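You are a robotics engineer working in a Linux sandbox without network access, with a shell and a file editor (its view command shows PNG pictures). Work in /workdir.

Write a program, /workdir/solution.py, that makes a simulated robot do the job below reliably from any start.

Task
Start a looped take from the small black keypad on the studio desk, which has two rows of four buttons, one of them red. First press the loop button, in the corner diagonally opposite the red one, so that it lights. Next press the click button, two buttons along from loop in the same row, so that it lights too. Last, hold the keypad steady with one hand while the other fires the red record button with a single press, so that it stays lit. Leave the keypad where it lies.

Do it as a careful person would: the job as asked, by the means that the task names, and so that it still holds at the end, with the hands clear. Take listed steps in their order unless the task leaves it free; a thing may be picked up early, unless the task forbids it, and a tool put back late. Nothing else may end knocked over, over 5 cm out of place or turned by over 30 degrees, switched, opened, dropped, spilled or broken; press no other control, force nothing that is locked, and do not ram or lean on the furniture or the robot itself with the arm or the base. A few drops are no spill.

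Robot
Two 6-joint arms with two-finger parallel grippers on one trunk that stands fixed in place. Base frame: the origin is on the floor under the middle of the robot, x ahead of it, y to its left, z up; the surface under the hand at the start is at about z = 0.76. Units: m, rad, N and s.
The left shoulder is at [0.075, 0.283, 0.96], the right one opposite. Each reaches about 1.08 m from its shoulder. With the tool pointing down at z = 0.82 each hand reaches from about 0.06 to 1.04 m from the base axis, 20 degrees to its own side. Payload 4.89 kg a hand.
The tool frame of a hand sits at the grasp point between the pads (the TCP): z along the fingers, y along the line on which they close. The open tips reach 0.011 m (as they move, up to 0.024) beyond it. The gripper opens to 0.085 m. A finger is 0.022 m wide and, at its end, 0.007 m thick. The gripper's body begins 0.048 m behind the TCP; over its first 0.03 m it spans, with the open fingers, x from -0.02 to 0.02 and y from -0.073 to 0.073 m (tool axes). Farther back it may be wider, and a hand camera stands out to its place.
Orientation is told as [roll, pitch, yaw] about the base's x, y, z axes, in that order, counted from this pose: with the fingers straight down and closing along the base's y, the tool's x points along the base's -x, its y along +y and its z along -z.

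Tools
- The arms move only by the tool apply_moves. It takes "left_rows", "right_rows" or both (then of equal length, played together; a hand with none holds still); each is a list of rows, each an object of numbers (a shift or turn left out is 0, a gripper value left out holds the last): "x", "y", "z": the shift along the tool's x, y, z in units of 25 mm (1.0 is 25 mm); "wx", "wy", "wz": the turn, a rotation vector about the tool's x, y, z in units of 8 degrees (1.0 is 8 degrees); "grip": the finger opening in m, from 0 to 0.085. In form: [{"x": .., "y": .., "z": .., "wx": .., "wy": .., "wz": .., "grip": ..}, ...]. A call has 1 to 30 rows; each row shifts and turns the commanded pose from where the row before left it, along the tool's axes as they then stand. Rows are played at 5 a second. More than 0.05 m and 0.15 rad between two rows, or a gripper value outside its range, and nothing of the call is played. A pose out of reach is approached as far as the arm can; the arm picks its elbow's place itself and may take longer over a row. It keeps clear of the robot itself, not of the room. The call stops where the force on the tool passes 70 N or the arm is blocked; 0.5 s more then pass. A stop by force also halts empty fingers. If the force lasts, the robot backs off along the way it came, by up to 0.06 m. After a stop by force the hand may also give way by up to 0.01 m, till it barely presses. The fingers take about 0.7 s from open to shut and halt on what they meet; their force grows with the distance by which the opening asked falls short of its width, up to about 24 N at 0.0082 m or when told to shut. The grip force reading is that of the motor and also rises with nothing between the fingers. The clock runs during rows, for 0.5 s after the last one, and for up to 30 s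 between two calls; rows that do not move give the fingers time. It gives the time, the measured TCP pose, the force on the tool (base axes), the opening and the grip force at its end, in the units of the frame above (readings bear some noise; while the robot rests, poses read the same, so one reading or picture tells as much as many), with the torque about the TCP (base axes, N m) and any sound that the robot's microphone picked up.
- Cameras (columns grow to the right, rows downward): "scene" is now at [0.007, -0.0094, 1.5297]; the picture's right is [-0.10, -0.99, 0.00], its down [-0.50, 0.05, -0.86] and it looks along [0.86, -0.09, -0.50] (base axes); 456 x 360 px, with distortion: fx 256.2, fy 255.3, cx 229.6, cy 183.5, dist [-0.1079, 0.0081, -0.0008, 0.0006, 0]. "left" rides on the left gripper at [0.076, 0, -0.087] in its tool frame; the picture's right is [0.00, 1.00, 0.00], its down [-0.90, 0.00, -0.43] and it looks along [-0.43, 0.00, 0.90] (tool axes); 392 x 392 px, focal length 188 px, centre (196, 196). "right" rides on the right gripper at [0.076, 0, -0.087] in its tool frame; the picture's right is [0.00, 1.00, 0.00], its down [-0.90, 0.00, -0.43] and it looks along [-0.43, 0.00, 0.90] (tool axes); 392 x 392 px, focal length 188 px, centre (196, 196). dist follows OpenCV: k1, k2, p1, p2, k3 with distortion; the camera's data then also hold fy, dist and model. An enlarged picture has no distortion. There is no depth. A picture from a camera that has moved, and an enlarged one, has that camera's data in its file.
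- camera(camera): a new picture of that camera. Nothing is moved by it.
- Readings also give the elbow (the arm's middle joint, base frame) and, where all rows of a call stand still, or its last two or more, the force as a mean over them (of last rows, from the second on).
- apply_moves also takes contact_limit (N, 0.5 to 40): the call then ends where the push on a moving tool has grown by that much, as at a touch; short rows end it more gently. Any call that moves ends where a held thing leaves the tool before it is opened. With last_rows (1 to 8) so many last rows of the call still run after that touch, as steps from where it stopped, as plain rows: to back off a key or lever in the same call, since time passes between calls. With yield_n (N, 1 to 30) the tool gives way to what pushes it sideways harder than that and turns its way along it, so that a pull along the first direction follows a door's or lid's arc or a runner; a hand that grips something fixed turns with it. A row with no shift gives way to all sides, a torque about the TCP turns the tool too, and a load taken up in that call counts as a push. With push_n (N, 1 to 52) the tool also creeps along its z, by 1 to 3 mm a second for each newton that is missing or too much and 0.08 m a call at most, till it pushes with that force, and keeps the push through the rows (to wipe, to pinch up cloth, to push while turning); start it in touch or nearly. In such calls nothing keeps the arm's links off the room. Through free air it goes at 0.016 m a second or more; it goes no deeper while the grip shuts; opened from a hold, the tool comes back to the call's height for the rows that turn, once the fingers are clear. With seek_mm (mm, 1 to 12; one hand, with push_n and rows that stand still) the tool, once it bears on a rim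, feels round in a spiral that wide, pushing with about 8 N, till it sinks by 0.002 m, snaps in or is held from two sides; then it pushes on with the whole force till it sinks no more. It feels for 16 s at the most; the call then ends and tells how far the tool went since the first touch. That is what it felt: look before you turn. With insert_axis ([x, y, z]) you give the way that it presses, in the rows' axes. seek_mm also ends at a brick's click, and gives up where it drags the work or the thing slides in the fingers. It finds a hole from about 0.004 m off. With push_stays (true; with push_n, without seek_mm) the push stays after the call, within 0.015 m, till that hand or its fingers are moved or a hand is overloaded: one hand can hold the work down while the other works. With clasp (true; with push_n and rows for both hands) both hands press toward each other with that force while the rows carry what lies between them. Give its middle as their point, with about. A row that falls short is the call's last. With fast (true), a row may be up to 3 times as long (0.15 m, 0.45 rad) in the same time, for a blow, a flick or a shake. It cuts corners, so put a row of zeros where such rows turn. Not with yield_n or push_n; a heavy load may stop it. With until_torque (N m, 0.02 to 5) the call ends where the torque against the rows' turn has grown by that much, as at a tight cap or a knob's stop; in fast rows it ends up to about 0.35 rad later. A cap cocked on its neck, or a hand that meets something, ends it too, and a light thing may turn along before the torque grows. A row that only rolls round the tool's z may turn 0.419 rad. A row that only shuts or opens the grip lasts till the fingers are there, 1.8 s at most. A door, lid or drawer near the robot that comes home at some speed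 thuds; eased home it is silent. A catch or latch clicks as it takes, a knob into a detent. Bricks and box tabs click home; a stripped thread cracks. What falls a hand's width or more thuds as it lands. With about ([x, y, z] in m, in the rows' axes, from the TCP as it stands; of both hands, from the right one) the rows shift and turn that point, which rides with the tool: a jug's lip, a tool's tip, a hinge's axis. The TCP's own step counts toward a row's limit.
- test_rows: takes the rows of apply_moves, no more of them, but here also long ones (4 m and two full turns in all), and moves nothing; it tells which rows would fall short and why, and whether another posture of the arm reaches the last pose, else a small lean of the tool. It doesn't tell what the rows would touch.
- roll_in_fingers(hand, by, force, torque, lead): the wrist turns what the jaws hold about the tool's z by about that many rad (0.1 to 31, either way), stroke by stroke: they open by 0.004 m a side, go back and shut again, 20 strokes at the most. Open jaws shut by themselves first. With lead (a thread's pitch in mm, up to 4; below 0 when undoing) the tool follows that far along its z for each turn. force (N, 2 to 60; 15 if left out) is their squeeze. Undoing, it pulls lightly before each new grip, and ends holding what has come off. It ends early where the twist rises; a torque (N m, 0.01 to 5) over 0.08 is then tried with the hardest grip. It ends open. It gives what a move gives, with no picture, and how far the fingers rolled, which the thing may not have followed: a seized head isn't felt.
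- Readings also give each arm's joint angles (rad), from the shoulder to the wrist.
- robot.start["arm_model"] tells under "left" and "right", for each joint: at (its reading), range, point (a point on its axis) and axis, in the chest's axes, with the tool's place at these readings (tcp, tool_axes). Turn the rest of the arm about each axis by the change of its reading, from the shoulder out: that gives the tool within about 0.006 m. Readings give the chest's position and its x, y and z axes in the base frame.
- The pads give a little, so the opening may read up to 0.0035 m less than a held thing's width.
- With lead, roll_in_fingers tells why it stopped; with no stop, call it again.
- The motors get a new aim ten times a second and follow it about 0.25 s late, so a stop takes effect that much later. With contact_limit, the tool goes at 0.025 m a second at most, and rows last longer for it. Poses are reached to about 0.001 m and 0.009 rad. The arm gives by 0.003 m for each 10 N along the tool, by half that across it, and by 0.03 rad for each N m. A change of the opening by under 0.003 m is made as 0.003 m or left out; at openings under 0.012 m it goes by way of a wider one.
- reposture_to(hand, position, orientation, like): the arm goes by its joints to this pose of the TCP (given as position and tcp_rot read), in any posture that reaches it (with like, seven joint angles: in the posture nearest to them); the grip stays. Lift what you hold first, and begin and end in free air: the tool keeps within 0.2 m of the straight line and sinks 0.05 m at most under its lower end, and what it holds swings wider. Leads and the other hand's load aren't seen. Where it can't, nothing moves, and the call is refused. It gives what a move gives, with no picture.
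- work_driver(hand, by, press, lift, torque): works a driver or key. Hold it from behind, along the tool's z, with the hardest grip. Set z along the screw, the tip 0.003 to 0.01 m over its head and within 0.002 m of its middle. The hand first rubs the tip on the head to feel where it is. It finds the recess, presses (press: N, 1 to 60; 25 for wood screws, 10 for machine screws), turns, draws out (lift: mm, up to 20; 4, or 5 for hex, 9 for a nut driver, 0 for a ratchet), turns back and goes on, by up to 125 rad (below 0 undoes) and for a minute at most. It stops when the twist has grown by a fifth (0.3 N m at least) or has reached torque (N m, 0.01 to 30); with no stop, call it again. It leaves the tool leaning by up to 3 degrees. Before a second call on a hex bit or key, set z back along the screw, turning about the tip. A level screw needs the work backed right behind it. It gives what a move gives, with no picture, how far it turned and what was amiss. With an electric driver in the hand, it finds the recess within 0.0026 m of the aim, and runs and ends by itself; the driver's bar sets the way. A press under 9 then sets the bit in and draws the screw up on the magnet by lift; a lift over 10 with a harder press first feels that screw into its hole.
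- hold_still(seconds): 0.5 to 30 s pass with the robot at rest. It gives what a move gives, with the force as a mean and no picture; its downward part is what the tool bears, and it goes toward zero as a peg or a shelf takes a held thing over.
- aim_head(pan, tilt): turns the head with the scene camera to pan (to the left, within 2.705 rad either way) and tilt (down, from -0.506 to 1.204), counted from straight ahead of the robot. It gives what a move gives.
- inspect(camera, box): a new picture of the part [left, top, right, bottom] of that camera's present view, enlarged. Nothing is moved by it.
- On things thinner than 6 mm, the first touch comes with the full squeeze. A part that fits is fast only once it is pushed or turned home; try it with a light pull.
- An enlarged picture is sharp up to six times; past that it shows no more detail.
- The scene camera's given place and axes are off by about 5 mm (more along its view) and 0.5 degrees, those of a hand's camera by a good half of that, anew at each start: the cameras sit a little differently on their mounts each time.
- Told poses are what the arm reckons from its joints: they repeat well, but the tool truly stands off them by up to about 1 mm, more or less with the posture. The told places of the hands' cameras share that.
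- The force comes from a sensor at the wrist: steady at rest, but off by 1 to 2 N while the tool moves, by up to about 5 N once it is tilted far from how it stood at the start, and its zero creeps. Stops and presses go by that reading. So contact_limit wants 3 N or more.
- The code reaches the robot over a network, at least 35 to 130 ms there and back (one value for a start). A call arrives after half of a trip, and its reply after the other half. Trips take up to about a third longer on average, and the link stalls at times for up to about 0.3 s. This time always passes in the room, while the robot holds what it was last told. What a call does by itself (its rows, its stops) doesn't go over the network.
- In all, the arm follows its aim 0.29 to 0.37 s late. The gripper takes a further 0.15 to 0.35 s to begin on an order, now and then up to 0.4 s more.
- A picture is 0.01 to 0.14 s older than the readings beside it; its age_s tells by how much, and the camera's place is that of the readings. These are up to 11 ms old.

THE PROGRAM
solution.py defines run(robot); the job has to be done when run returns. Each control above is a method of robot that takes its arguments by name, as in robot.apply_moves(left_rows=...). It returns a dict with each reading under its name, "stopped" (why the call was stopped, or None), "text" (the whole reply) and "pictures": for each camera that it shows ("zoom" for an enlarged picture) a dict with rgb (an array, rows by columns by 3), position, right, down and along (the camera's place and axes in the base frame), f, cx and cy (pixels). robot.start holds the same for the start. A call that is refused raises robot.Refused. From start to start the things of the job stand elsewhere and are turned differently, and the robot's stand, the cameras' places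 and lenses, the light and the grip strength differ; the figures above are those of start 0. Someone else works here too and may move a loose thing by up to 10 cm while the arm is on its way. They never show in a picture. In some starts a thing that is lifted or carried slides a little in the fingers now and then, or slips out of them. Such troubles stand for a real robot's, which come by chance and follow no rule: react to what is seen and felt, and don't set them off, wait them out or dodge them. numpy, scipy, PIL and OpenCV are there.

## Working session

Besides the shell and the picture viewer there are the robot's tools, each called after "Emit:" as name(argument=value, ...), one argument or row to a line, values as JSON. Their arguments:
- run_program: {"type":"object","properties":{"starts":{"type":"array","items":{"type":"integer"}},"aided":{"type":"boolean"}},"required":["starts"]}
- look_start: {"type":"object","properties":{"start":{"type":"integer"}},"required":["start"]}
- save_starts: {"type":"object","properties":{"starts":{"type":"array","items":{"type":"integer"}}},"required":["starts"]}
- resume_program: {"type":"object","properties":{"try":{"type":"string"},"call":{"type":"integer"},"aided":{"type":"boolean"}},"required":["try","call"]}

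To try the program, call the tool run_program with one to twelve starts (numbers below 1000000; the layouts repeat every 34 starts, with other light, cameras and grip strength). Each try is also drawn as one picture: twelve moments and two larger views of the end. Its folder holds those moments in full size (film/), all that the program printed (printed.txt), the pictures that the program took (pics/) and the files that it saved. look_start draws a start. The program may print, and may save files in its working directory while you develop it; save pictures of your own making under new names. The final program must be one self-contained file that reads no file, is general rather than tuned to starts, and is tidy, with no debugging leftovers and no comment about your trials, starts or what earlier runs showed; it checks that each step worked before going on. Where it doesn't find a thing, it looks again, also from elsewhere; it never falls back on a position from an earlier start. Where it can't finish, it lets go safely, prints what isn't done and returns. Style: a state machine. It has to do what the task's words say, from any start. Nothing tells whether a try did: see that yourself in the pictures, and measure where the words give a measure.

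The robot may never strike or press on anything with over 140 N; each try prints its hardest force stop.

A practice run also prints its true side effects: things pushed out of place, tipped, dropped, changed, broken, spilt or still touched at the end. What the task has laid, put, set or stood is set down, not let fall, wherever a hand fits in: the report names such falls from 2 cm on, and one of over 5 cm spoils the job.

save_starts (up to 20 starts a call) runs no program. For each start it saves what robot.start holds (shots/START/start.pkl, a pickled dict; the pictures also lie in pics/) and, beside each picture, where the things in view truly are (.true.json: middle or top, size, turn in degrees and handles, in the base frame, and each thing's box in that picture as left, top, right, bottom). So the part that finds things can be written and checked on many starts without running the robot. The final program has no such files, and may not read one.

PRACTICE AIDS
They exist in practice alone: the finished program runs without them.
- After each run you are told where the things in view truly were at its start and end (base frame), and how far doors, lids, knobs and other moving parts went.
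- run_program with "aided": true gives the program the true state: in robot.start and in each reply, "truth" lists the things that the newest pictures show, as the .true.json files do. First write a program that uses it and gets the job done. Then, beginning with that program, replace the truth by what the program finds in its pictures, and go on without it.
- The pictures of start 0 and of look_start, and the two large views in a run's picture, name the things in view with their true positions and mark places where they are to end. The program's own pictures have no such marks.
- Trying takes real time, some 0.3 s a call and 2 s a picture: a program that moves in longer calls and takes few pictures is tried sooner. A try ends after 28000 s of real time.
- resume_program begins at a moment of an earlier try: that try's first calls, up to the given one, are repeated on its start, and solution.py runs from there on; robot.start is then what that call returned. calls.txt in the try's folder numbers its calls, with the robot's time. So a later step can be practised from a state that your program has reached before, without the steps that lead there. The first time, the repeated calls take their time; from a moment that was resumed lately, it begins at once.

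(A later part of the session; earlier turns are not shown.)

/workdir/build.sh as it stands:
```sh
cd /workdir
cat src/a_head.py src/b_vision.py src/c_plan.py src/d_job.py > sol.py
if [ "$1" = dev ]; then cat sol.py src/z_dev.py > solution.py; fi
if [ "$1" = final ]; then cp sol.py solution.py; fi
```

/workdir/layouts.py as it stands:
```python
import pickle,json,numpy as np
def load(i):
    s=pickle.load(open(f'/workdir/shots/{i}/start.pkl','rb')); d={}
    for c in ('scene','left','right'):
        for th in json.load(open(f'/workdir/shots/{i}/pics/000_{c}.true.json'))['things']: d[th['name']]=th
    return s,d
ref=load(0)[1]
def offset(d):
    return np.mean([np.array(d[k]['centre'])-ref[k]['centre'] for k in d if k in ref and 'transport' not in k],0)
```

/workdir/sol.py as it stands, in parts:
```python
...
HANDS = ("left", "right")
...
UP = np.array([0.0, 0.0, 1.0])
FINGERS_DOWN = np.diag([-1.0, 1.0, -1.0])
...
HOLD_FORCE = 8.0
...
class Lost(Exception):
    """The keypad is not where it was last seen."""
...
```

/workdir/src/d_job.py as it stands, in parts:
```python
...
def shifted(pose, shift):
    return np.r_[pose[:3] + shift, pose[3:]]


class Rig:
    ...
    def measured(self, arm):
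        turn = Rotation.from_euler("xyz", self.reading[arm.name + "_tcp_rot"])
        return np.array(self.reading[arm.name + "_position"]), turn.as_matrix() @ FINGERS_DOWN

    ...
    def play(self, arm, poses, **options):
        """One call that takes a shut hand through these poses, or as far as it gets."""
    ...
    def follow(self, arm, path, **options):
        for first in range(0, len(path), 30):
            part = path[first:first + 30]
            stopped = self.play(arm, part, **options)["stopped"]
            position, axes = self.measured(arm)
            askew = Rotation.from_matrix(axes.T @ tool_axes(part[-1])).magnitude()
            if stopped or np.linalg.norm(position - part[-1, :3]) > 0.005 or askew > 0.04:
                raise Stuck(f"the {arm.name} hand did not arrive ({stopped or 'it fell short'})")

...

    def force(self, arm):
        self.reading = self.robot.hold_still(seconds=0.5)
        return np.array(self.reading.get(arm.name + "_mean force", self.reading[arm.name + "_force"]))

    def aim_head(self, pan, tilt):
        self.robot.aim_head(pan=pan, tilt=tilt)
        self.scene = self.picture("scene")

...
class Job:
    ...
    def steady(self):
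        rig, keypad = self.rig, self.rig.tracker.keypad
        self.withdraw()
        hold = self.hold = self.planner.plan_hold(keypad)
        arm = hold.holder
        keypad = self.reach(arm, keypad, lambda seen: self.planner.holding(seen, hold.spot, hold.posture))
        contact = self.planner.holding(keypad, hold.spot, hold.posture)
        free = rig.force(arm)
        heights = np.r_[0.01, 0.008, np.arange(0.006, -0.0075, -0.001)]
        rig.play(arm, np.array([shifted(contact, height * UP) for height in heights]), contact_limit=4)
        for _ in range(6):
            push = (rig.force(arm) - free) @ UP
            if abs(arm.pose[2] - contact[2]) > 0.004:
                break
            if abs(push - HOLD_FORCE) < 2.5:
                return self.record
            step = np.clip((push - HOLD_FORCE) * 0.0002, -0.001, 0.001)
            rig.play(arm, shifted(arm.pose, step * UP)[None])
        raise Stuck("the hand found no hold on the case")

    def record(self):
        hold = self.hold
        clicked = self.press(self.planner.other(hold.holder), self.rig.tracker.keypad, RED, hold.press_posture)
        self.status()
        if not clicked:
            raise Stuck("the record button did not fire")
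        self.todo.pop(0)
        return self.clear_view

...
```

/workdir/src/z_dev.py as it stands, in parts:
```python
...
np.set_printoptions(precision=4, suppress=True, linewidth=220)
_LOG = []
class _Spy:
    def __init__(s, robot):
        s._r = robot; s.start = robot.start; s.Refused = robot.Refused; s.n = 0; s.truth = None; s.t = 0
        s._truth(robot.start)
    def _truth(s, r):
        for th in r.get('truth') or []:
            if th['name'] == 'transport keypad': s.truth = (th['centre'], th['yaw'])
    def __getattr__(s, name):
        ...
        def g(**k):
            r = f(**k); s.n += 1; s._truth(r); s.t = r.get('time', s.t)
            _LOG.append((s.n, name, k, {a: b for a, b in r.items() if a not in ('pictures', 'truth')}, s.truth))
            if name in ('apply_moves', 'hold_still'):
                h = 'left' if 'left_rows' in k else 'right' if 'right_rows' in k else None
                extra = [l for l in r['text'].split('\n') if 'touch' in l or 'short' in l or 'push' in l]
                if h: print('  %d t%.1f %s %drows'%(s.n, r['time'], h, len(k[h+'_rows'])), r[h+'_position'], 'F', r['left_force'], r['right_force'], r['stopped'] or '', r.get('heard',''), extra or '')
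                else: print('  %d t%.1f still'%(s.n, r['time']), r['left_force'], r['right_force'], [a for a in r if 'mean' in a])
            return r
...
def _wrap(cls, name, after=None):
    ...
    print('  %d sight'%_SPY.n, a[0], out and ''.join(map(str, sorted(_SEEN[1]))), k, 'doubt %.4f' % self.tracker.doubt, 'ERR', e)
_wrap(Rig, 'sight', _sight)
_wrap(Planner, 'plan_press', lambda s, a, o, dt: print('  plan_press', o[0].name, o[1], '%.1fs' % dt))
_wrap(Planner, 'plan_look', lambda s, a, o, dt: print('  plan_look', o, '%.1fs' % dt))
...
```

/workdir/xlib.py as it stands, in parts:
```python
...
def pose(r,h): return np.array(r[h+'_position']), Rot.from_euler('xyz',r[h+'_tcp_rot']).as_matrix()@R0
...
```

Emit:
run_program(
  starts=[0],
  aided=true,
)

```text
start 0: the program ran to its end; ended at 120 s after 62 calls; force stops 0; side effects: none; picture: runs/008_start0/film.png
truly, at the start (base frame, m): transport keypad middle [0.928, 0.036, 0.774], turned -17.0 degrees; keyboard arrow right key middle [0.763, 0.365, 0.77], slid to -0.0 (shut 0.0, open 0.002); keyboard arrow down key middle [0.763, 0.389, 0.77], slid to -0.0 (shut 0.0, open 0.002); keyboard arrow left key middle [0.764, 0.413, 0.77], slid to -0.0 (shut 0.0, open 0.002); keyboard number pad 0 key middle [0.786, 0.34, 0.77], slid to -0.0 (shut 0.0, open 0.002); keyboard number pad point key middle [0.785, 0.316, 0.77], slid to -0.0 (shut 0.0, open 0.002); keyboard arrow up key middle [0.787, 0.388, 0.77], slid to -0.0 (shut 0.0, open 0.002); keyboard number pad plus key middle [0.785, 0.292, 0.77], slid to -0.0 (shut 0.0, open 0.002); undo key middle [0.764, 0.461, 0.77], slid to -0.0 (shut 0.0, open 0.002); keyboard number pad 1 key middle [0.809, 0.34, 0.77], slid to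 -0.0 (shut 0.0, open 0.002); keyboard number pad 2 key middle [0.809, 0.316, 0.77], slid to -0.0 (shut 0.0, open 0.002); keyboard number pad 3 key middle [0.808, 0.292, 0.77], slid to -0.0 (shut 0.0, open 0.002); keyboard star key middle [0.788, 0.46, 0.77], slid to -0.0 (shut 0.0, open 0.002); save key middle [0.811, 0.412, 0.77], slid to -0.0 (shut 0.0, open 0.002); keyboard number pad 4 key middle [0.832, 0.339, 0.77], slid to -0.0 (shut 0.0, open 0.002); keyboard number pad 5 key middle [0.832, 0.315, 0.77], slid to -0.0 (shut 0.0, open 0.002)
truly, at the end (base frame, m): transport loop button middle [0.886, 0.031, 0.781], slid to -0.0 (shut 0.0, open 0.003); transport click button middle [0.935, 0.016, 0.781], slid to -0.0 (shut 0.0, open 0.003); transport keypad middle [0.928, 0.036, 0.774], turned -17.0 degrees; transport record button middle [0.971, 0.042, 0.787], slid to -0.0 (shut 0.0, open 0.003); save key middle [0.811, 0.412, 0.77], slid to -0.0 (shut 0.0, open 0.002); computer keyboard middle [0.812, 0.495, 0.764], turned -91.0 degrees; computer mouse middle [0.755, 0.155, 0.773], turned -125.0 degrees; equaliser bite knob middle [0.931, -0.282, 0.821], turned to 135.0 degrees (shut 0.0, open 270.0); equaliser body knob middle [0.948, -0.227, 0.821], turned to 135.0 degrees (shut 0.0, open 270.0)
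truly, parts that move: keyboard arrow right key slides from 0 (shut) to 2 (open) mm: -0 at the start, -0 to -0 on the way, -0 at the end; keyboard arrow down key slides from 0 (shut) to 2 (open) mm: -0 at the start, -0 to -0 on the way, -0 at the end; keyboard arrow left key slides from 0 (shut) to 2 (open) mm: -0 at the start, -0 to -0 on the way, -0 at the end; keyboard number pad 0 key slides from 0 (shut) to 2 (open) mm: -0 at the start, -0 to -0 on the way, -0 at the end; keyboard number pad point key slides from 0 (shut) to 2 (open) mm: -0 at the start, -0 to -0 on the way, -0 at the end; keyboard arrow up key slides from 0 (shut) to 2 (open) mm: -0 at the start, -0 to -0 on the way, -0 at the end; keyboard number pad plus key slides from 0 (shut) to 2 (open) mm: -0 at the start, -0 to -0 on the way, -0 at the end; undo key slides from 0 (shut) to 2 (open) mm: -0 at the start, -0 to -0 on the way, -0 at the end
hold left [-0.0498  0.0368] [-1.1153  0.9815 -3.0079] [0.5383 0.5551 2.7087] 11.3s
  33 t70.9 left 30rows [0.8263, 0.1753, 0.855] F [-0.4, -1.9, -0.1] [0.9, 0.0, 0.0]   
  34 t72.8 left 6rows [0.8751, 0.1333, 0.8393] F [-0.7, -2.1, -0.2] [1.0, -0.2, -0.1]   
  36 sight left 01234567 [0.9264 0.0366 5.9791 0.7592] doubt 0.0006 ERR [-1.6  0.6 -0.4]
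  37 t75.9 left 3rows [0.8817, 0.0964, 0.8226] F [-0.3, -2.1, -0.3] [0.7, -0.1, 0.3]   
  39 sight left 01234567 [0.9265 0.0365 5.9785 0.7589] doubt 0.0006 ERR [-1.5  0.5 -0.5]
  40 t77.1 still [-0.2, -2.2, -0.1] [1.0, 0.1, -0.1] ['left_mean force', 'right_mean force']
  41 t80.2 left 16rows [0.8829, 0.0985, 0.8098] F [0.1, -2.3, 1.0] [0.7, -0.2, -0.2] stopped in row 12 (left hand): the force on the tool changed by as much as was asked; the commanded pose now lies on the row's line, as far along as the tool got  
  42 t81.2 still [-0.2, -2.2, 0.4] [0.9, -0.1, 0.0] ['left_mean force', 'right_mean force']
  43 t82.1 left 1rows [0.8827, 0.0986, 0.8097] F [-0.2, -1.9, 2.7] [1.0, -0.1, 0.2]   
  44 t83.2 still [-0.3, -1.5, 2.8] [0.7, -0.2, -0.1] ['left_mean force', 'right_mean force']
  45 t84.1 left 1rows [0.883, 0.0986, 0.8097] F [-0.1, -2.2, 4.2] [0.9, 0.0, 0.0]   
  46 t85.1 still [-0.1, -2.0, 4.3] [0.8, -0.2, -0.1] ['left_mean force', 'right_mean force']
  47 t86.0 left 1rows [0.8828, 0.0986, 0.8097] F [-1.2, -2.0, 6.0] [0.6, -0.2, 0.1]   
  48 t87.1 still [-1.0, -1.8, 6.2] [0.7, -0.3, 0.0] ['left_mean force', 'right_mean force']
STATE record t87.1
  49 t93.8 right 30rows [0.9468, 0.0098, 0.8426] F [-1.0, -1.6, 6.8] [1.3, -0.7, -1.2]   
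  51 sight right 0124567 [0.9263 0.0367 5.9801 0.7592] doubt 0.0006 ERR [-1.7  0.7 -0.4]
  52 t97.2 right 3rows [0.9651, 0.0378, 0.8265] F [-1.0, -1.6, 6.5] [2.2, -0.7, -0.5]   
  54 sight right 456 [0.9263 0.0367 5.9802 0.7592] doubt 0.0006 ERR [-1.7  0.7 -0.4]
  55 t102.0 right 19rows [0.9644, 0.0381, 0.8274] F [-0.6, -1.4, 0.5] [1.2, -0.5, -1.0]  click ['a touch in row 13; it went on from row 18']
  56 t102.9 right 1rows [0.9643, 0.0378, 0.8422] F [-0.7, -1.5, 0.4] [1.8, -0.7, -1.8]   
STATE clear_view t102.9
  58 t109.7 right 30rows [0.5796, -0.3803, 0.947] F [-0.5, -1.3, 0.4] [1.5, 0.4, 0.0]   
  59 t110.8 left 2rows [0.8828, 0.0986, 0.8378] F [-0.3, -1.8, -0.5] [1.6, 0.3, 0.0]   
  60 t117.6 left 30rows [0.6315, 0.3341, 0.9314] F [0.8, -1.1, -0.3] [1.5, 0.4, 0.0]   
  61 t119.6 left 6rows [0.5804, 0.3801, 0.9509] F [1.0, -0.7, -0.1] [1.4, 0.4, 0.1]   
STATE verify t119.6
Done
```

```bash
cd /workdir; head -50 runs/008_start0/printed.txt
```

```text
STATE clear_view t0.0
  1 t2.6 left 6rows [0.5801, 0.3806, 0.9502] F [0.4, -0.7, 0.3] [0.0, -0.2, 0.0]   
  2 t4.8 right 7rows [0.5805, -0.3802, 0.9497] F [0.4, -0.5, 0.7] [0.5, 0.0, 0.0]   
STATE survey t4.8
  furniture [('Monitor', array([0.9904, 0.9074, 0.818 ]), array([-0.054 , -0.9985, -0.    ])), ('Console', array([ 0.9471, -0.0441,  0.806 ]), array([-0.2739, -0.9618, -0.    ]))]
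STATE find t6.0
  6 sight scene 01234567 [0.9275 0.044  5.9817 0.76  ] doubt 0.0119 ERR [-0.5  8.  -0.3]
  7 sight scene 01234567 [0.9278 0.0439 5.9832 0.76  ] doubt 0.0116 ERR [-0.2  7.9 -0.2]
STATE measure t6.0
  plan_press left [ 0.591   0.25   -0.5672] 0.4s
  plan_look [ 0.8728  0.0871  0.8634 -0.4268  0.25   -2.7999] 0.1s
  8 t14.4 left 27rows [0.873, 0.088, 0.8624] F [-0.3, -0.6, 0.0] [0.7, -0.4, 0.3]   
  10 sight left 01234567 [0.9269 0.036  5.9791 0.7613] doubt 0.0027 ERR [-1.1 -0.  -0.4]
  plan_look [ 0.9343  0.0384  0.8914  0.1979  0.4211 -0.017 ] 0.1s
  11 t21.5 left 28rows [0.9344, 0.0387, 0.8921] F [-0.1, -0.9, -0.4] [0.8, -0.5, 0.2]   
  13 sight left 01234567 [0.9256 0.0366 5.9786 0.7612] doubt 0.0008 ERR [-2.4  0.6 -0.5]
STATE switch_on t21.5
  plan_press left [ 0.5831  0.2594 -0.5572] 0.7s
  14 t24.9 left 9rows [0.8952, 0.0611, 0.8414] F [0.4, -0.1, 0.4] [0.5, -0.4, 0.0]   
  16 sight left 01234567 [0.9258 0.0365 5.9787 0.761 ] doubt 0.0008 ERR [-2.2  0.5 -0.4]
  17 t28.2 left 3rows [0.8799, 0.0257, 0.8199] F [0.4, -0.1, 0.0] [0.6, -0.6, 0.1]   
  19 sight left 12367 [0.9259 0.0364 5.9791 0.761 ] doubt 0.0008 ERR [-2.1  0.4 -0.4]
  20 t33.6 left 19rows [0.8808, 0.0274, 0.8191] F [-0.1, -0.1, -0.3] [0.5, -0.3, 0.2]  click ['a touch in row 15; it went on from row 18']
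  21 t34.5 left 1rows [0.8808, 0.0276, 0.8418] F [0.1, -0.1, -0.4] [0.4, -0.3, 0.2]   
STATE switch_on t34.5
  plan_press left [-0.0803  0.515  -0.9433] 0.6s
  23 t38.1 left 11rows [0.9487, 0.0448, 0.842] F [0.1, -0.6, 0.7] [0.5, -0.3, 0.0]   
  25 sight left 01234567 [0.9261 0.0365 5.9789 0.7603] doubt 0.0007 ERR [-1.9  0.5 -0.4]
  26 t41.4 left 3rows [0.9268, 0.0149, 0.8204] F [0.6, -0.5, 0.0] [0.7, -0.4, 0.0]   
  28 sight left 012356 [0.9263 0.0366 5.9795 0.7599] doubt 0.0007 ERR [-1.7  0.6 -0.4]
  29 t46.9 left 19rows [0.9275, 0.0146, 0.8189] F [0.3, -0.6, -0.2] [0.7, -0.3, -0.1]  click ['a touch in row 16; it went on from row 18']
  30 t47.8 left 1rows [0.927, 0.0152, 0.8419] F [0.7, -0.9, 0.1] [0.6, -0.4, -0.1]   
STATE steady t47.8
  32 t52.8 left 21rows [0.5806, 0.3804, 0.95] F [0.5, -0.8, 0.2] [0.6, 0.0, -0.1]   
  plan_hold left [-0.0498  0.0368] [-1.1153  0.9815 -3.0079] [0.5383 0.5551 2.7087] 11.3s
  33 t70.9 left 30rows [0.8263, 0.1753, 0.855] F [-0.4, -1.9, -0.1] [0.9, 0.0, 0.0]   
  34 t72.8 left 6rows [0.8751, 0.1333, 0.8393] F [-0.7, -2.1, -0.2] [1.0, -0.2, -0.1]   
  36 sight left 01234567 [0.9264 0.0366 5.9791 0.7592] doubt 0.0006 ERR [-1.6  0.6 -0.4]
  37 t75.9 left 3rows [0.8817, 0.0964, 0.8226] F [-0.3, -2.1, -0.3] [0.7, -0.1, 0.3]   
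  39 sight left 01234567 [0.9265 0.0365 5.9785 0.7589] doubt 0.0006 ERR [-1.5  0.5 -0.5]
  40 t77.1 still [-0.2, -2.2, -0.1] [1.0, 0.1, -0.1] ['left_mean force', 'right_mean force']
  41 t80.2 left 16rows [0.8829, 0.0985, 0.8098] F [0.1, -2.3, 1.0] [0.7, -0.2, -0.2] stopped in row 12 (left hand): the force on the tool changed by as much as was asked; the commanded pose now lies on the row's line, as far along as the tool got  
  42 t81.2 still [-0.2, -2.2, 0.4] [0.9, -0.1, 0.0] ['left_mean force', 'right_mean force']
  43 t82.1 left 1rows [0.8827, 0.0986, 0.8097] F [-0.2, -1.9, 2.7] [1.0, -0.1, 0.2]   
  44 t83.2 still [-0.3, -1.5, 2.8] [0.7, -0.2, -0.1] ['left_mean force', 'right_mean force']
  45 t84.1 left 1rows [0.883, 0.0986, 0.8097] F [-0.1, -2.2, 4.2] [0.9, 0.0, 0.0]   
  46 t85.1 still [-0.1, -2.0, 4.3] [0.8, -0.2, -0.1] ['left_mean force', 'right_mean force']
  47 t86.0 left 1rows [0.8828, 0.0986, 0.8097] F [-1.2, -2.0, 6.0] [0.6, -0.2, 0.1]   
  48 t87.1 still [-1.0, -1.8, 6.2] [0.7, -0.3, 0.0] ['left_mean force', 'right_mean force']
STATE record t87.1
```

View /workdir/runs/008_start0/film.png

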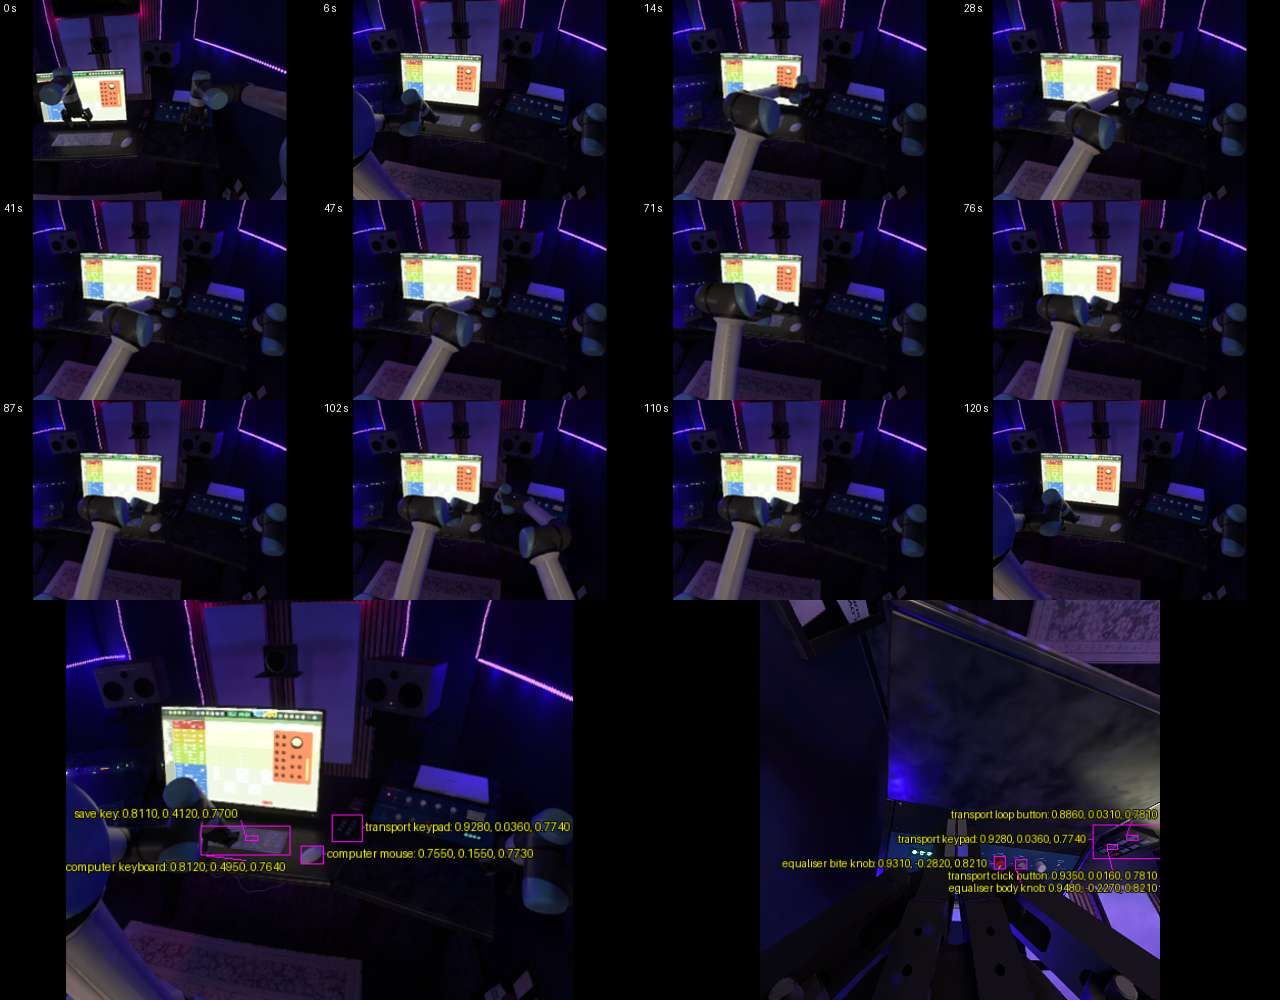

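```bash
cd /workdir; python3 - <<'EOF'
import pickle
L={n:(name,k,r) for n,name,k,r,t in pickle.load(open('runs/008_start0/log.pkl','rb'))}
print(L[55][2]['text']); print(L[52][2]['left_position'],L[55][2]['left_position'],L[59][2]['left_position'])
calls=[L[n][1] for n in (49,52,55,56,58)]
open('solution.py','w').write('''
import numpy as np
from scipy.spatial.transform import Rotation as Rot
CALLS=%r
def show(tag,r):
    print(tag,r['time'],r['left_position'],r['left_force'],r['right_position'],r['right_force'],r['stopped'],r.get('heard'),[l for l in r['text'].split('\\n') if ':' not in l or 'push' in l])
def run(robot):
    r=robot.start; show('start',r)
    R=Rot.from_euler('xyz',r['left_tcp_rot']).as_matrix()@np.diag([-1.,1,-1])
    r=robot.apply_moves(left_rows=[{}]*5,push_n=8,push_stays=True,insert_axis=(R.T@[0,0,-1]).tolist()); show('push',r)
    print(r['text'])
    show('still',robot.hold_still(seconds=1))
    for k in CALLS:
        show('call',robot.apply_moves(**k))
    show('still',robot.hold_still(seconds=1))
    d=R.T@[0,0,0.01]/0.025
    show('lift',robot.apply_moves(left_rows=[dict(x=d[0],y=d[1],z=d[2])]*3))
'''%calls)
EOF
```

```text
time: 102.0
left_position: [0.8828, 0.0987, 0.8097]
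left_tcp_rot: [-0.197, 0.97, 1.793]
left_force: [-0.6, -1.4, 0.5]
left_ft_torque: [0.08, -0.04, 0.1]
left_gripper_width: 0.0
left_finger_force: 14.0
left_joint angles: [0.009, 1.072, 0.0, 1.278, 2.948, 0.733, 2.178]
left_elbow: [0.433, 0.4103, 1.163]
right_position: [0.9644, 0.0381, 0.8274]
right_tcp_rot: [0.255, 0.497, -2.112]
right_force: [1.2, -0.5, -1.0]
right_ft_torque: [0.12, 0.04, 0.01]
right_gripper_width: 0.0
right_finger_force: 20.0
right_joint angles: [0.309, 1.302, 0.0, 0.504, 2.351, 1.454, 2.519]
right_elbow: [0.448, -0.289, 1.0731]
right joints allow a turn about the tool's z of: [0.524, -5.585]
a touch in row 13; it went on from row 18
chest position: [0.0, -0.0, 0.96]
chest axes: [[1.0, 0.0, 0.0], [0.0, 1.0, 0.0], [0.0, 0.0, 1.0]]
head pan, tilt: [0.148, 0.6]
heard: click
[0.8828, 0.0987, 0.8096] [0.8828, 0.0987, 0.8097] [0.8828, 0.0986, 0.8378]
```

Emit:
resume_program(
  try="008_start0",
  call=42,
)

```text
start 0: the program ran to its end; ended at 109 s after 9 calls; force stops 0; side effects: none; picture: runs/009_start0/film.png
truly, at the start (base frame, m): transport keypad middle [0.928, 0.036, 0.774], turned -17.0 degrees; keyboard arrow right key middle [0.763, 0.365, 0.77], slid to -0.0 (shut 0.0, open 0.002); keyboard arrow down key middle [0.763, 0.389, 0.77], slid to -0.0 (shut 0.0, open 0.002); keyboard arrow left key middle [0.764, 0.413, 0.77], slid to -0.0 (shut 0.0, open 0.002); keyboard number pad 0 key middle [0.786, 0.34, 0.77], slid to -0.0 (shut 0.0, open 0.002); keyboard number pad point key middle [0.785, 0.316, 0.77], slid to -0.0 (shut 0.0, open 0.002); keyboard arrow up key middle [0.787, 0.388, 0.77], slid to -0.0 (shut 0.0, open 0.002); keyboard number pad plus key middle [0.785, 0.292, 0.77], slid to -0.0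 (shut 0.0, open 0.002); undo key middle [0.764, 0.461, 0.77], slid to -0.0 (shut 0.0, open 0.002); keyboard number pad 1 key middle [0.809, 0.34, 0.77], slid to -0.0 (shut 0.0, open 0.002); keyboard number pad 2 key middle [0.809, 0.316, 0.77], slid to -0.0 (shut 0.0, open 0.002); keyboard number pad 3 key middle [0.808, 0.292, 0.77], slid to -0.0 (shut 0.0, open 0.002); keyboard star key middle [0.788, 0.46, 0.77], slid to -0.0 (shut 0.0, open 0.002); save key middle [0.811, 0.412, 0.77], slid to -0.0 (shut 0.0, open 0.002); keyboard number pad 4 key middle [0.832, 0.339, 0.77], slid to -0.0 (shut 0.0, open 0.002); keyboard number pad 5 key middle [0.832, 0.315, 0.77], slid to -0.0 (shut 0.0, open 0.002)
truly, at the end (base frame, m): transport loop button middle [0.886, 0.031, 0.781], slid to -0.0 (shut 0.0, open 0.003); transport click button middle [0.935, 0.016, 0.781], slid to -0.0 (shut 0.0, open 0.003); transport keypad middle [0.928, 0.036, 0.774], turned -17.0 degrees; transport record button middle [0.971, 0.042, 0.787], slid to -0.0 (shut 0.0, open 0.003); transport rewind button middle [0.896, 0.065, 0.787], slid to -0.0 (shut 0.0, open 0.003); transport stop button middle [0.921, 0.057, 0.787], slid to -0.0 (shut 0.0, open 0.003); transport play button middle [0.946, 0.049, 0.787], slid to -0.0 (shut 0.0, open 0.003); transport mark button middle [0.911, 0.023, 0.781], slid to -0.0 (shut 0.0, open 0.003); computer mouse middle [0.755, 0.155, 0.773], turned -125.0 degrees; keyboard number pad 9 key middle [0.855, 0.291, 0.77], slid to -0.0 (shut 0.0, open 0.002); keyboard number pad 6 key middle [0.831, 0.291, 0.77], slid to -0.0 (shut 0.0, open 0.002); keyboard number pad 3 key middle [0.808, 0.292, 0.77], slid to -0.0 (shut 0.0, open 0.002); keyboard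 number pad plus key middle [0.785, 0.292, 0.77], slid to -0.0 (shut 0.0, open 0.002); keyboard number pad 8 key middle [0.855, 0.315, 0.77], slid to -0.0 (shut 0.0, open 0.002); keyboard number pad 5 key middle [0.832, 0.315, 0.77], slid to -0.0 (shut 0.0, open 0.002); keyboard number pad 2 key middle [0.809, 0.316, 0.77], slid to -0.0 (shut 0.0, open 0.002)
truly, parts that move: keyboard arrow right key slides from 0 (shut) to 2 (open) mm: -0 at the start, -0 to -0 on the way, -0 at the end; keyboard arrow down key slides from 0 (shut) to 2 (open) mm: -0 at the start, -0 to -0 on the way, -0 at the end; keyboard arrow left key slides from 0 (shut) to 2 (open) mm: -0 at the start, -0 to -0 on the way, -0 at the end; keyboard number pad 0 key slides from 0 (shut) to 2 (open) mm: -0 at the start, -0 to -0 on the way, -0 at the end; keyboard number pad point key slides from 0 (shut) to 2 (open) mm: -0 at the start, -0 to -0 on the way, -0 at the end; keyboard arrow up key slides from 0 (shut) to 2 (open) mm: -0 at the start, -0 to -0 on the way, -0 at the end; keyboard number pad plus key slides from 0 (shut) to 2 (open) mm: -0 at the start, -0 to -0 on the way, -0 at the end; undo key slides from 0 (shut) to 2 (open) mm: -0 at the start, -0 to -0 on the way, -0 at the end
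start 81.2 [0.8831, 0.0985, 0.8099] [-0.2, -2.2, 0.4] [0.5799, -0.38, 0.9501] [0.9, -0.1, 0.0] None None []
push 82.9 [0.883, 0.0986, 0.8097] [-0.9, -2.2, 7.4] [0.5798, -0.38, 0.9502] [0.9, 0.0, 0.2] None None []
time: 82.9
left_position: [0.883, 0.0986, 0.8097]
left_tcp_rot: [-0.209, 0.967, 1.773]
left_force: [-0.9, -2.2, 7.4]
left_mean force: [-1.25, -1.91, 6.95]
left_still pressing with: 8
left_ft_torque: [0.01, -0.07, 0.11]
left_gripper_width: 0.0
left_finger_force: 14.1
left_joint angles: [0.009, 1.073, 0.0, 1.276, 2.939, 0.731, 2.162]
left_elbow: [0.4329, 0.4102, 1.1631]
right_position: [0.5798, -0.38, 0.9502]
right_tcp_rot: [0.003, -0.449, -0.002]
right_force: [0.9, 0.0, 0.2]
right_mean force: [0.86, -0.15, 0.03]
right_ft_torque: [0.0, 0.08, -0.04]
right_gripper_width: 0.0
right_finger_force: 19.9
right_joint angles: [-0.234, 0.024, 0.0, 2.269, 2.731, 1.468, -0.209]
right_elbow: [0.0709, -0.416, 1.3851]
left joints allow a turn about the tool's z of: [5.236, -0.873]
chest position: [-0.0002, -0.0, 0.96]
chest axes: [[1.0, 0.0, 0.0002], [0.0, 1.0, 0.0], [-0.0002, 0.0, 1.0]]
head pan, tilt: [0.148, 0.6]
still 84.5 [0.883, 0.0986, 0.8097] [-0.9, -2.3, 7.4] [0.5798, -0.38, 0.9502] [0.9, -0.1, -0.1] None None []
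call 91.2 [0.883, 0.0986, 0.8097] [-1.0, -2.3, 7.7] [0.9472, 0.01, 0.8427] [1.2, -1.0, -0.9] None None []
call 93.9 [0.883, 0.0986, 0.8097] [-0.6, -1.9, 7.4] [0.9649, 0.038, 0.8262] [1.9, -0.8, -0.8] None None []
call 98.1 [0.8831, 0.0987, 0.8097] [-1.2, -2.1, 8.0] [0.9641, 0.0376, 0.8279] [1.6, -1.0, -1.5] None click ['a touch in row 13; it went on from row 18']
call 99.0 [0.8831, 0.0987, 0.8097] [-1.0, -2.0, 7.3] [0.9641, 0.0378, 0.8424] [1.4, -0.8, -1.8] None None []
call 105.7 [0.8832, 0.0987, 0.8097] [-1.5, -1.7, 8.7] [0.579, -0.3804, 0.9473] [1.1, 0.7, -0.2] None None []
still 107.3 [0.8832, 0.0987, 0.8097] [-1.1, -2.0, 7.1] [0.5792, -0.3802, 0.9473] [1.1, 0.4, -0.5] None None []
lift 108.6 [0.883, 0.0986, 0.8352] [-0.3, -1.8, -0.7] [0.5794, -0.3802, 0.9471] [1.3, 0.2, -0.5] None None []
```

```bash
cd /workdir; cat > t_cmd.py <<'EOF'
import pickle,sys
from sol import *
from layouts import load
np.set_printoptions(precision=2,suppress=True,linewidth=200)
L=pickle.load(open(sys.argv[1]+'/log.pkl','rb'))
s=load(0)[0]
def meas(r,h): return np.array(r[h+'_position']),Rotation.from_euler('xyz',r[h+'_tcp_rot']).as_matrix()@FINGERS_DOWN
C={h:meas(s,h) for h in HANDS}; M=dict(C)
for n,name,k,r,t in L:
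    if name!='apply_moves': continue
    h='left' if 'left_rows' in k else 'right'
    def integ(p,R):
        for w in k[h+'_rows']:
            p=p+R@np.array([w['x'],w['y'],w['z']])*0.025; R=R@Rotation.from_rotvec(np.radians(8)*np.array([w['wx'],w['wy'],w['wz']])).as_matrix()
        return p,R
    C[h]=integ(*C[h]); T=integ(*M[h]); M[h]=meas(r,h)
    touch='touch' in r['text'] or r['stopped']
    print(n,h,len(k[h+'_rows']),'meas-cmd',1000*(M[h][0]-C[h][0]),1000*Rotation.from_matrix(M[h][1]@C[h][1].T).as_rotvec(),'meas-target',1000*(M[h][0]-T[0]),1000*Rotation.from_matrix(M[h][1]@T[1].T).as_rotvec(),'TOUCH' if touch else '')
    if touch: C[h]=(C[h][0]+UP*(M[h][0]-C[h][0])[2],C[h][1])
EOF
python3 t_cmd.py runs/008_start0
```

```text
1 left 6 meas-cmd [0.1 0.6 0.2] [-3.6  -0.   -1.74] meas-target [0.1 0.6 0.2] [-3.6  -0.   -1.74] 
2 right 7 meas-cmd [ 0.5 -0.1 -0.3] [ 3.6   1.   -0.26] meas-target [ 0.5 -0.1 -0.3] [ 3.6   1.   -0.26] 
8 left 27 meas-cmd [-0.19  0.6   0.21] [ 0.54  3.31 -3.54] meas-target [ 0.22  0.82 -1.04] [ 4.15  3.3  -1.81] 
11 left 28 meas-cmd [-0.19  0.7   0.7 ] [-3.15  1.53 -1.89] meas-target [0.08 0.34 0.72] [-3.69 -1.77  1.65] 
14 left 9 meas-cmd [-0.14  0.77  0.55] [ 1.42  3.19 -1.8 ] meas-target [ 0.09  0.15 -0.14] [4.57 1.65 0.09] 
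17 left 3 meas-cmd [-0.83  0.08  0.71] [-2.9   4.49 -2.6 ] meas-target [-0.56 -0.75  0.16] [-4.32  1.31 -0.79] 
20 left 19 meas-cmd [-0.86  0.07  5.99] [ 2.59 -1.7  -2.05] meas-target [-0.01  0.01  5.29] [ 5.48 -6.2   0.55] TOUCH
21 left 1 meas-cmd [-0.9   0.22  0.26] [-0.3  -2.1  -3.05] meas-target [0.   0.2  0.26] [-2.89 -0.39 -1.  ] 
23 left 11 meas-cmd [-0.8  -0.15  0.54] [ 5.48 -2.12  2.56] meas-target [ 0.04 -0.16  0.14] [ 5.78 -0.03  5.62] 
26 left 3 meas-cmd [-1.03  0.09  0.78] [ 4.39 -3.   -0.27] meas-target [-0.35  0.18  0.45] [-1.09 -0.87 -2.84] 
29 left 19 meas-cmd [-1.16 -1.07  6.04] [-1.16  1.87 -2.54] meas-target [-0.15 -1.19  5.25] [-5.54  4.87 -2.26] TOUCH
30 left 1 meas-cmd [-1.62 -0.44  0.04] [ 0.96 -1.4   1.62] meas-target [-0.5   0.6   0.04] [ 2.12 -3.27  4.16] 
32 left 21 meas-cmd [-1.76 -0.71 -0.09] [-3.55 -3.39 -2.55] meas-target [0.6 0.4 0. ] [-4.5  -2.   -4.18] 
33 left 30 meas-cmd [-1.44 -0.58 -0.35] [ 1.83  3.36 -0.32] meas-target [ 0.53  1.09 -1.81] [5.39 6.75 2.23] 
34 left 6 meas-cmd [-1.22 -0.23  0.54] [-1.53  1.35 -3.37] meas-target [0.29 0.33 1.12] [-3.37 -2.01 -3.05] 
37 left 3 meas-cmd [-1.49 -0.33  0.28] [-4.89 -0.68  0.58] meas-target [-0.12 -0.06 -0.3 ] [-3.36 -2.02  3.95] 
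41 left 16 meas-cmd [-1.33 -0.71  8.2 ] [-0.21 -2.1  -1.84] meas-target [ 0.15 -0.28  7.92] [ 4.69 -1.42 -2.41] TOUCH
43 left 1 meas-cmd [-1.52 -0.61  0.9 ] [-1.36 -4.8   2.77] meas-target [-0.2  0.1  0.9] [-1.16 -2.7   4.6 ] 
45 left 1 meas-cmd [-1.22 -0.61  1.9 ] [-0.96 -0.75 -2.69] meas-target [0.3 0.  1. ] [ 0.41  4.05 -5.46] 
47 left 1 meas-cmd [-1.52 -0.61  2.61] [-2.86 -0.13 -0.04] meas-target [-0.3   0.    0.71] [-1.9   0.62  2.65] 
49 right 30 meas-cmd [-0.64  0.07  1.63] [2.73 3.05 2.7 ] meas-target [-1.13 -0.13  0.89] [-0.88  2.05  2.97] 
52 right 3 meas-cmd [-0.07  0.06  1.98] [0.95 3.59 4.71] meas-target [ 0.69 -0.1   0.33] [-1.77  0.53  2.01] 
55 right 19 meas-cmd [-0.42 -0.74  9.12] [-0.8   4.13 -2.28] meas-target [-0.32 -0.8   7.13] [-1.77  0.54 -6.99] TOUCH
56 right 1 meas-cmd [-0.46 -1.03 -0.01] [-1.71  4.15 -0.27] meas-target [-0.1  -0.3  -0.01] [-0.91  0.02  2.01] 
58 right 30 meas-cmd [-0.53 -1.04 -0.69] [4.58 0.15 2.8 ] meas-target [-0.4 -0.3 -3. ] [ 6.3  -4.    3.06] 
59 left 2 meas-cmd [-1.55 -0.54  2.23] [-4.27 -1.72  5.91] meas-target [-0.03 -0.01 -0.38] [-1.4  -1.58  5.95] 
60 left 30 meas-cmd [-2.07 -0.62  0.9 ] [-8.84 -0.8   2.67] meas-target [1.03 1.   0.1 ] [-4.58  0.91 -3.25] 
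61 left 6 meas-cmd [-1.81 -0.49  1.35] [-6.14 -0.8   1.98] meas-target [0.4 0.1 0.9] [ 2.7 -0.  -0.7] 
```

```bash
cd /workdir; python3 - <<'EOF'
p='/workdir/src/d_job.py'; s=open(p).read()
i=s.index("        free = rig.force(arm)"); j=s.index("    def record(self):")
s=s[:i]+'''        heights = np.r_[0.01, 0.008, np.arange(0.006, -0.0075, -0.001)]
        if not rig.play(arm, np.array([shifted(contact, height * UP) for height in heights]), contact_limit=4)["stopped"]:
            raise Lost("the holding hand met nothing")
        rig.bear_down(arm)
        if abs(arm.pose[2] - contact[2]) > 0.004:
            raise Lost("the holding hand is not on the case")
        return self.record

'''+s[j:]
i=s.index("    def force(self, arm):"); j=s.index("    def aim_head")
s=s[:i]+'''    def bear_down(self, arm):
        """Push straight down on what the hand touches, and keep pushing till the hand is moved."""
        down = -UP @ self.measured(arm)[1]
        self.reading = self.robot.apply_moves(**{arm.name + "_rows": [{}] * 7}, push_n=HOLD_FORCE,
                                              push_stays=True, insert_axis=down.tolist())
        arm.pose[:3] = self.measured(arm)[0]

'''+s[j:]
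s=s.replace("part[-1, :3]) > 0.005 or askew > 0.04","part[-1, :3]) > 0.008 or askew > 0.06")
open(p,'w').write(s)
p='/workdir/src/z_dev.py'; s=open(p).read()
s=s.replace("_LOG = []\n","""_LOG = []
_OUT = open('dev.txt', 'w')
import builtins as _b
def print(*a):
    _b.print(*a, file=_OUT, flush=True)
    if not str(a[0]).startswith(('  ', 'STATE')) or '!!' in str(a[0]): _b.print(*a)
""")
s=s.replace("r['stopped'] or ''","(r['stopped'] or '')[:90]")
s=s.replace("_wrap(Rig, 'sight', _sight)","""_wrap(Rig, 'sight', _sight)
_wrap(Rig, 'play', lambda s, a, o, dt: _LOG.append(('play', a[0].name, a[1][-1], a[0].pose, s.tracker.state)))""")
open(p,'w').write(s)
EOF
sh build.sh dev
```

```text
(no output)
```

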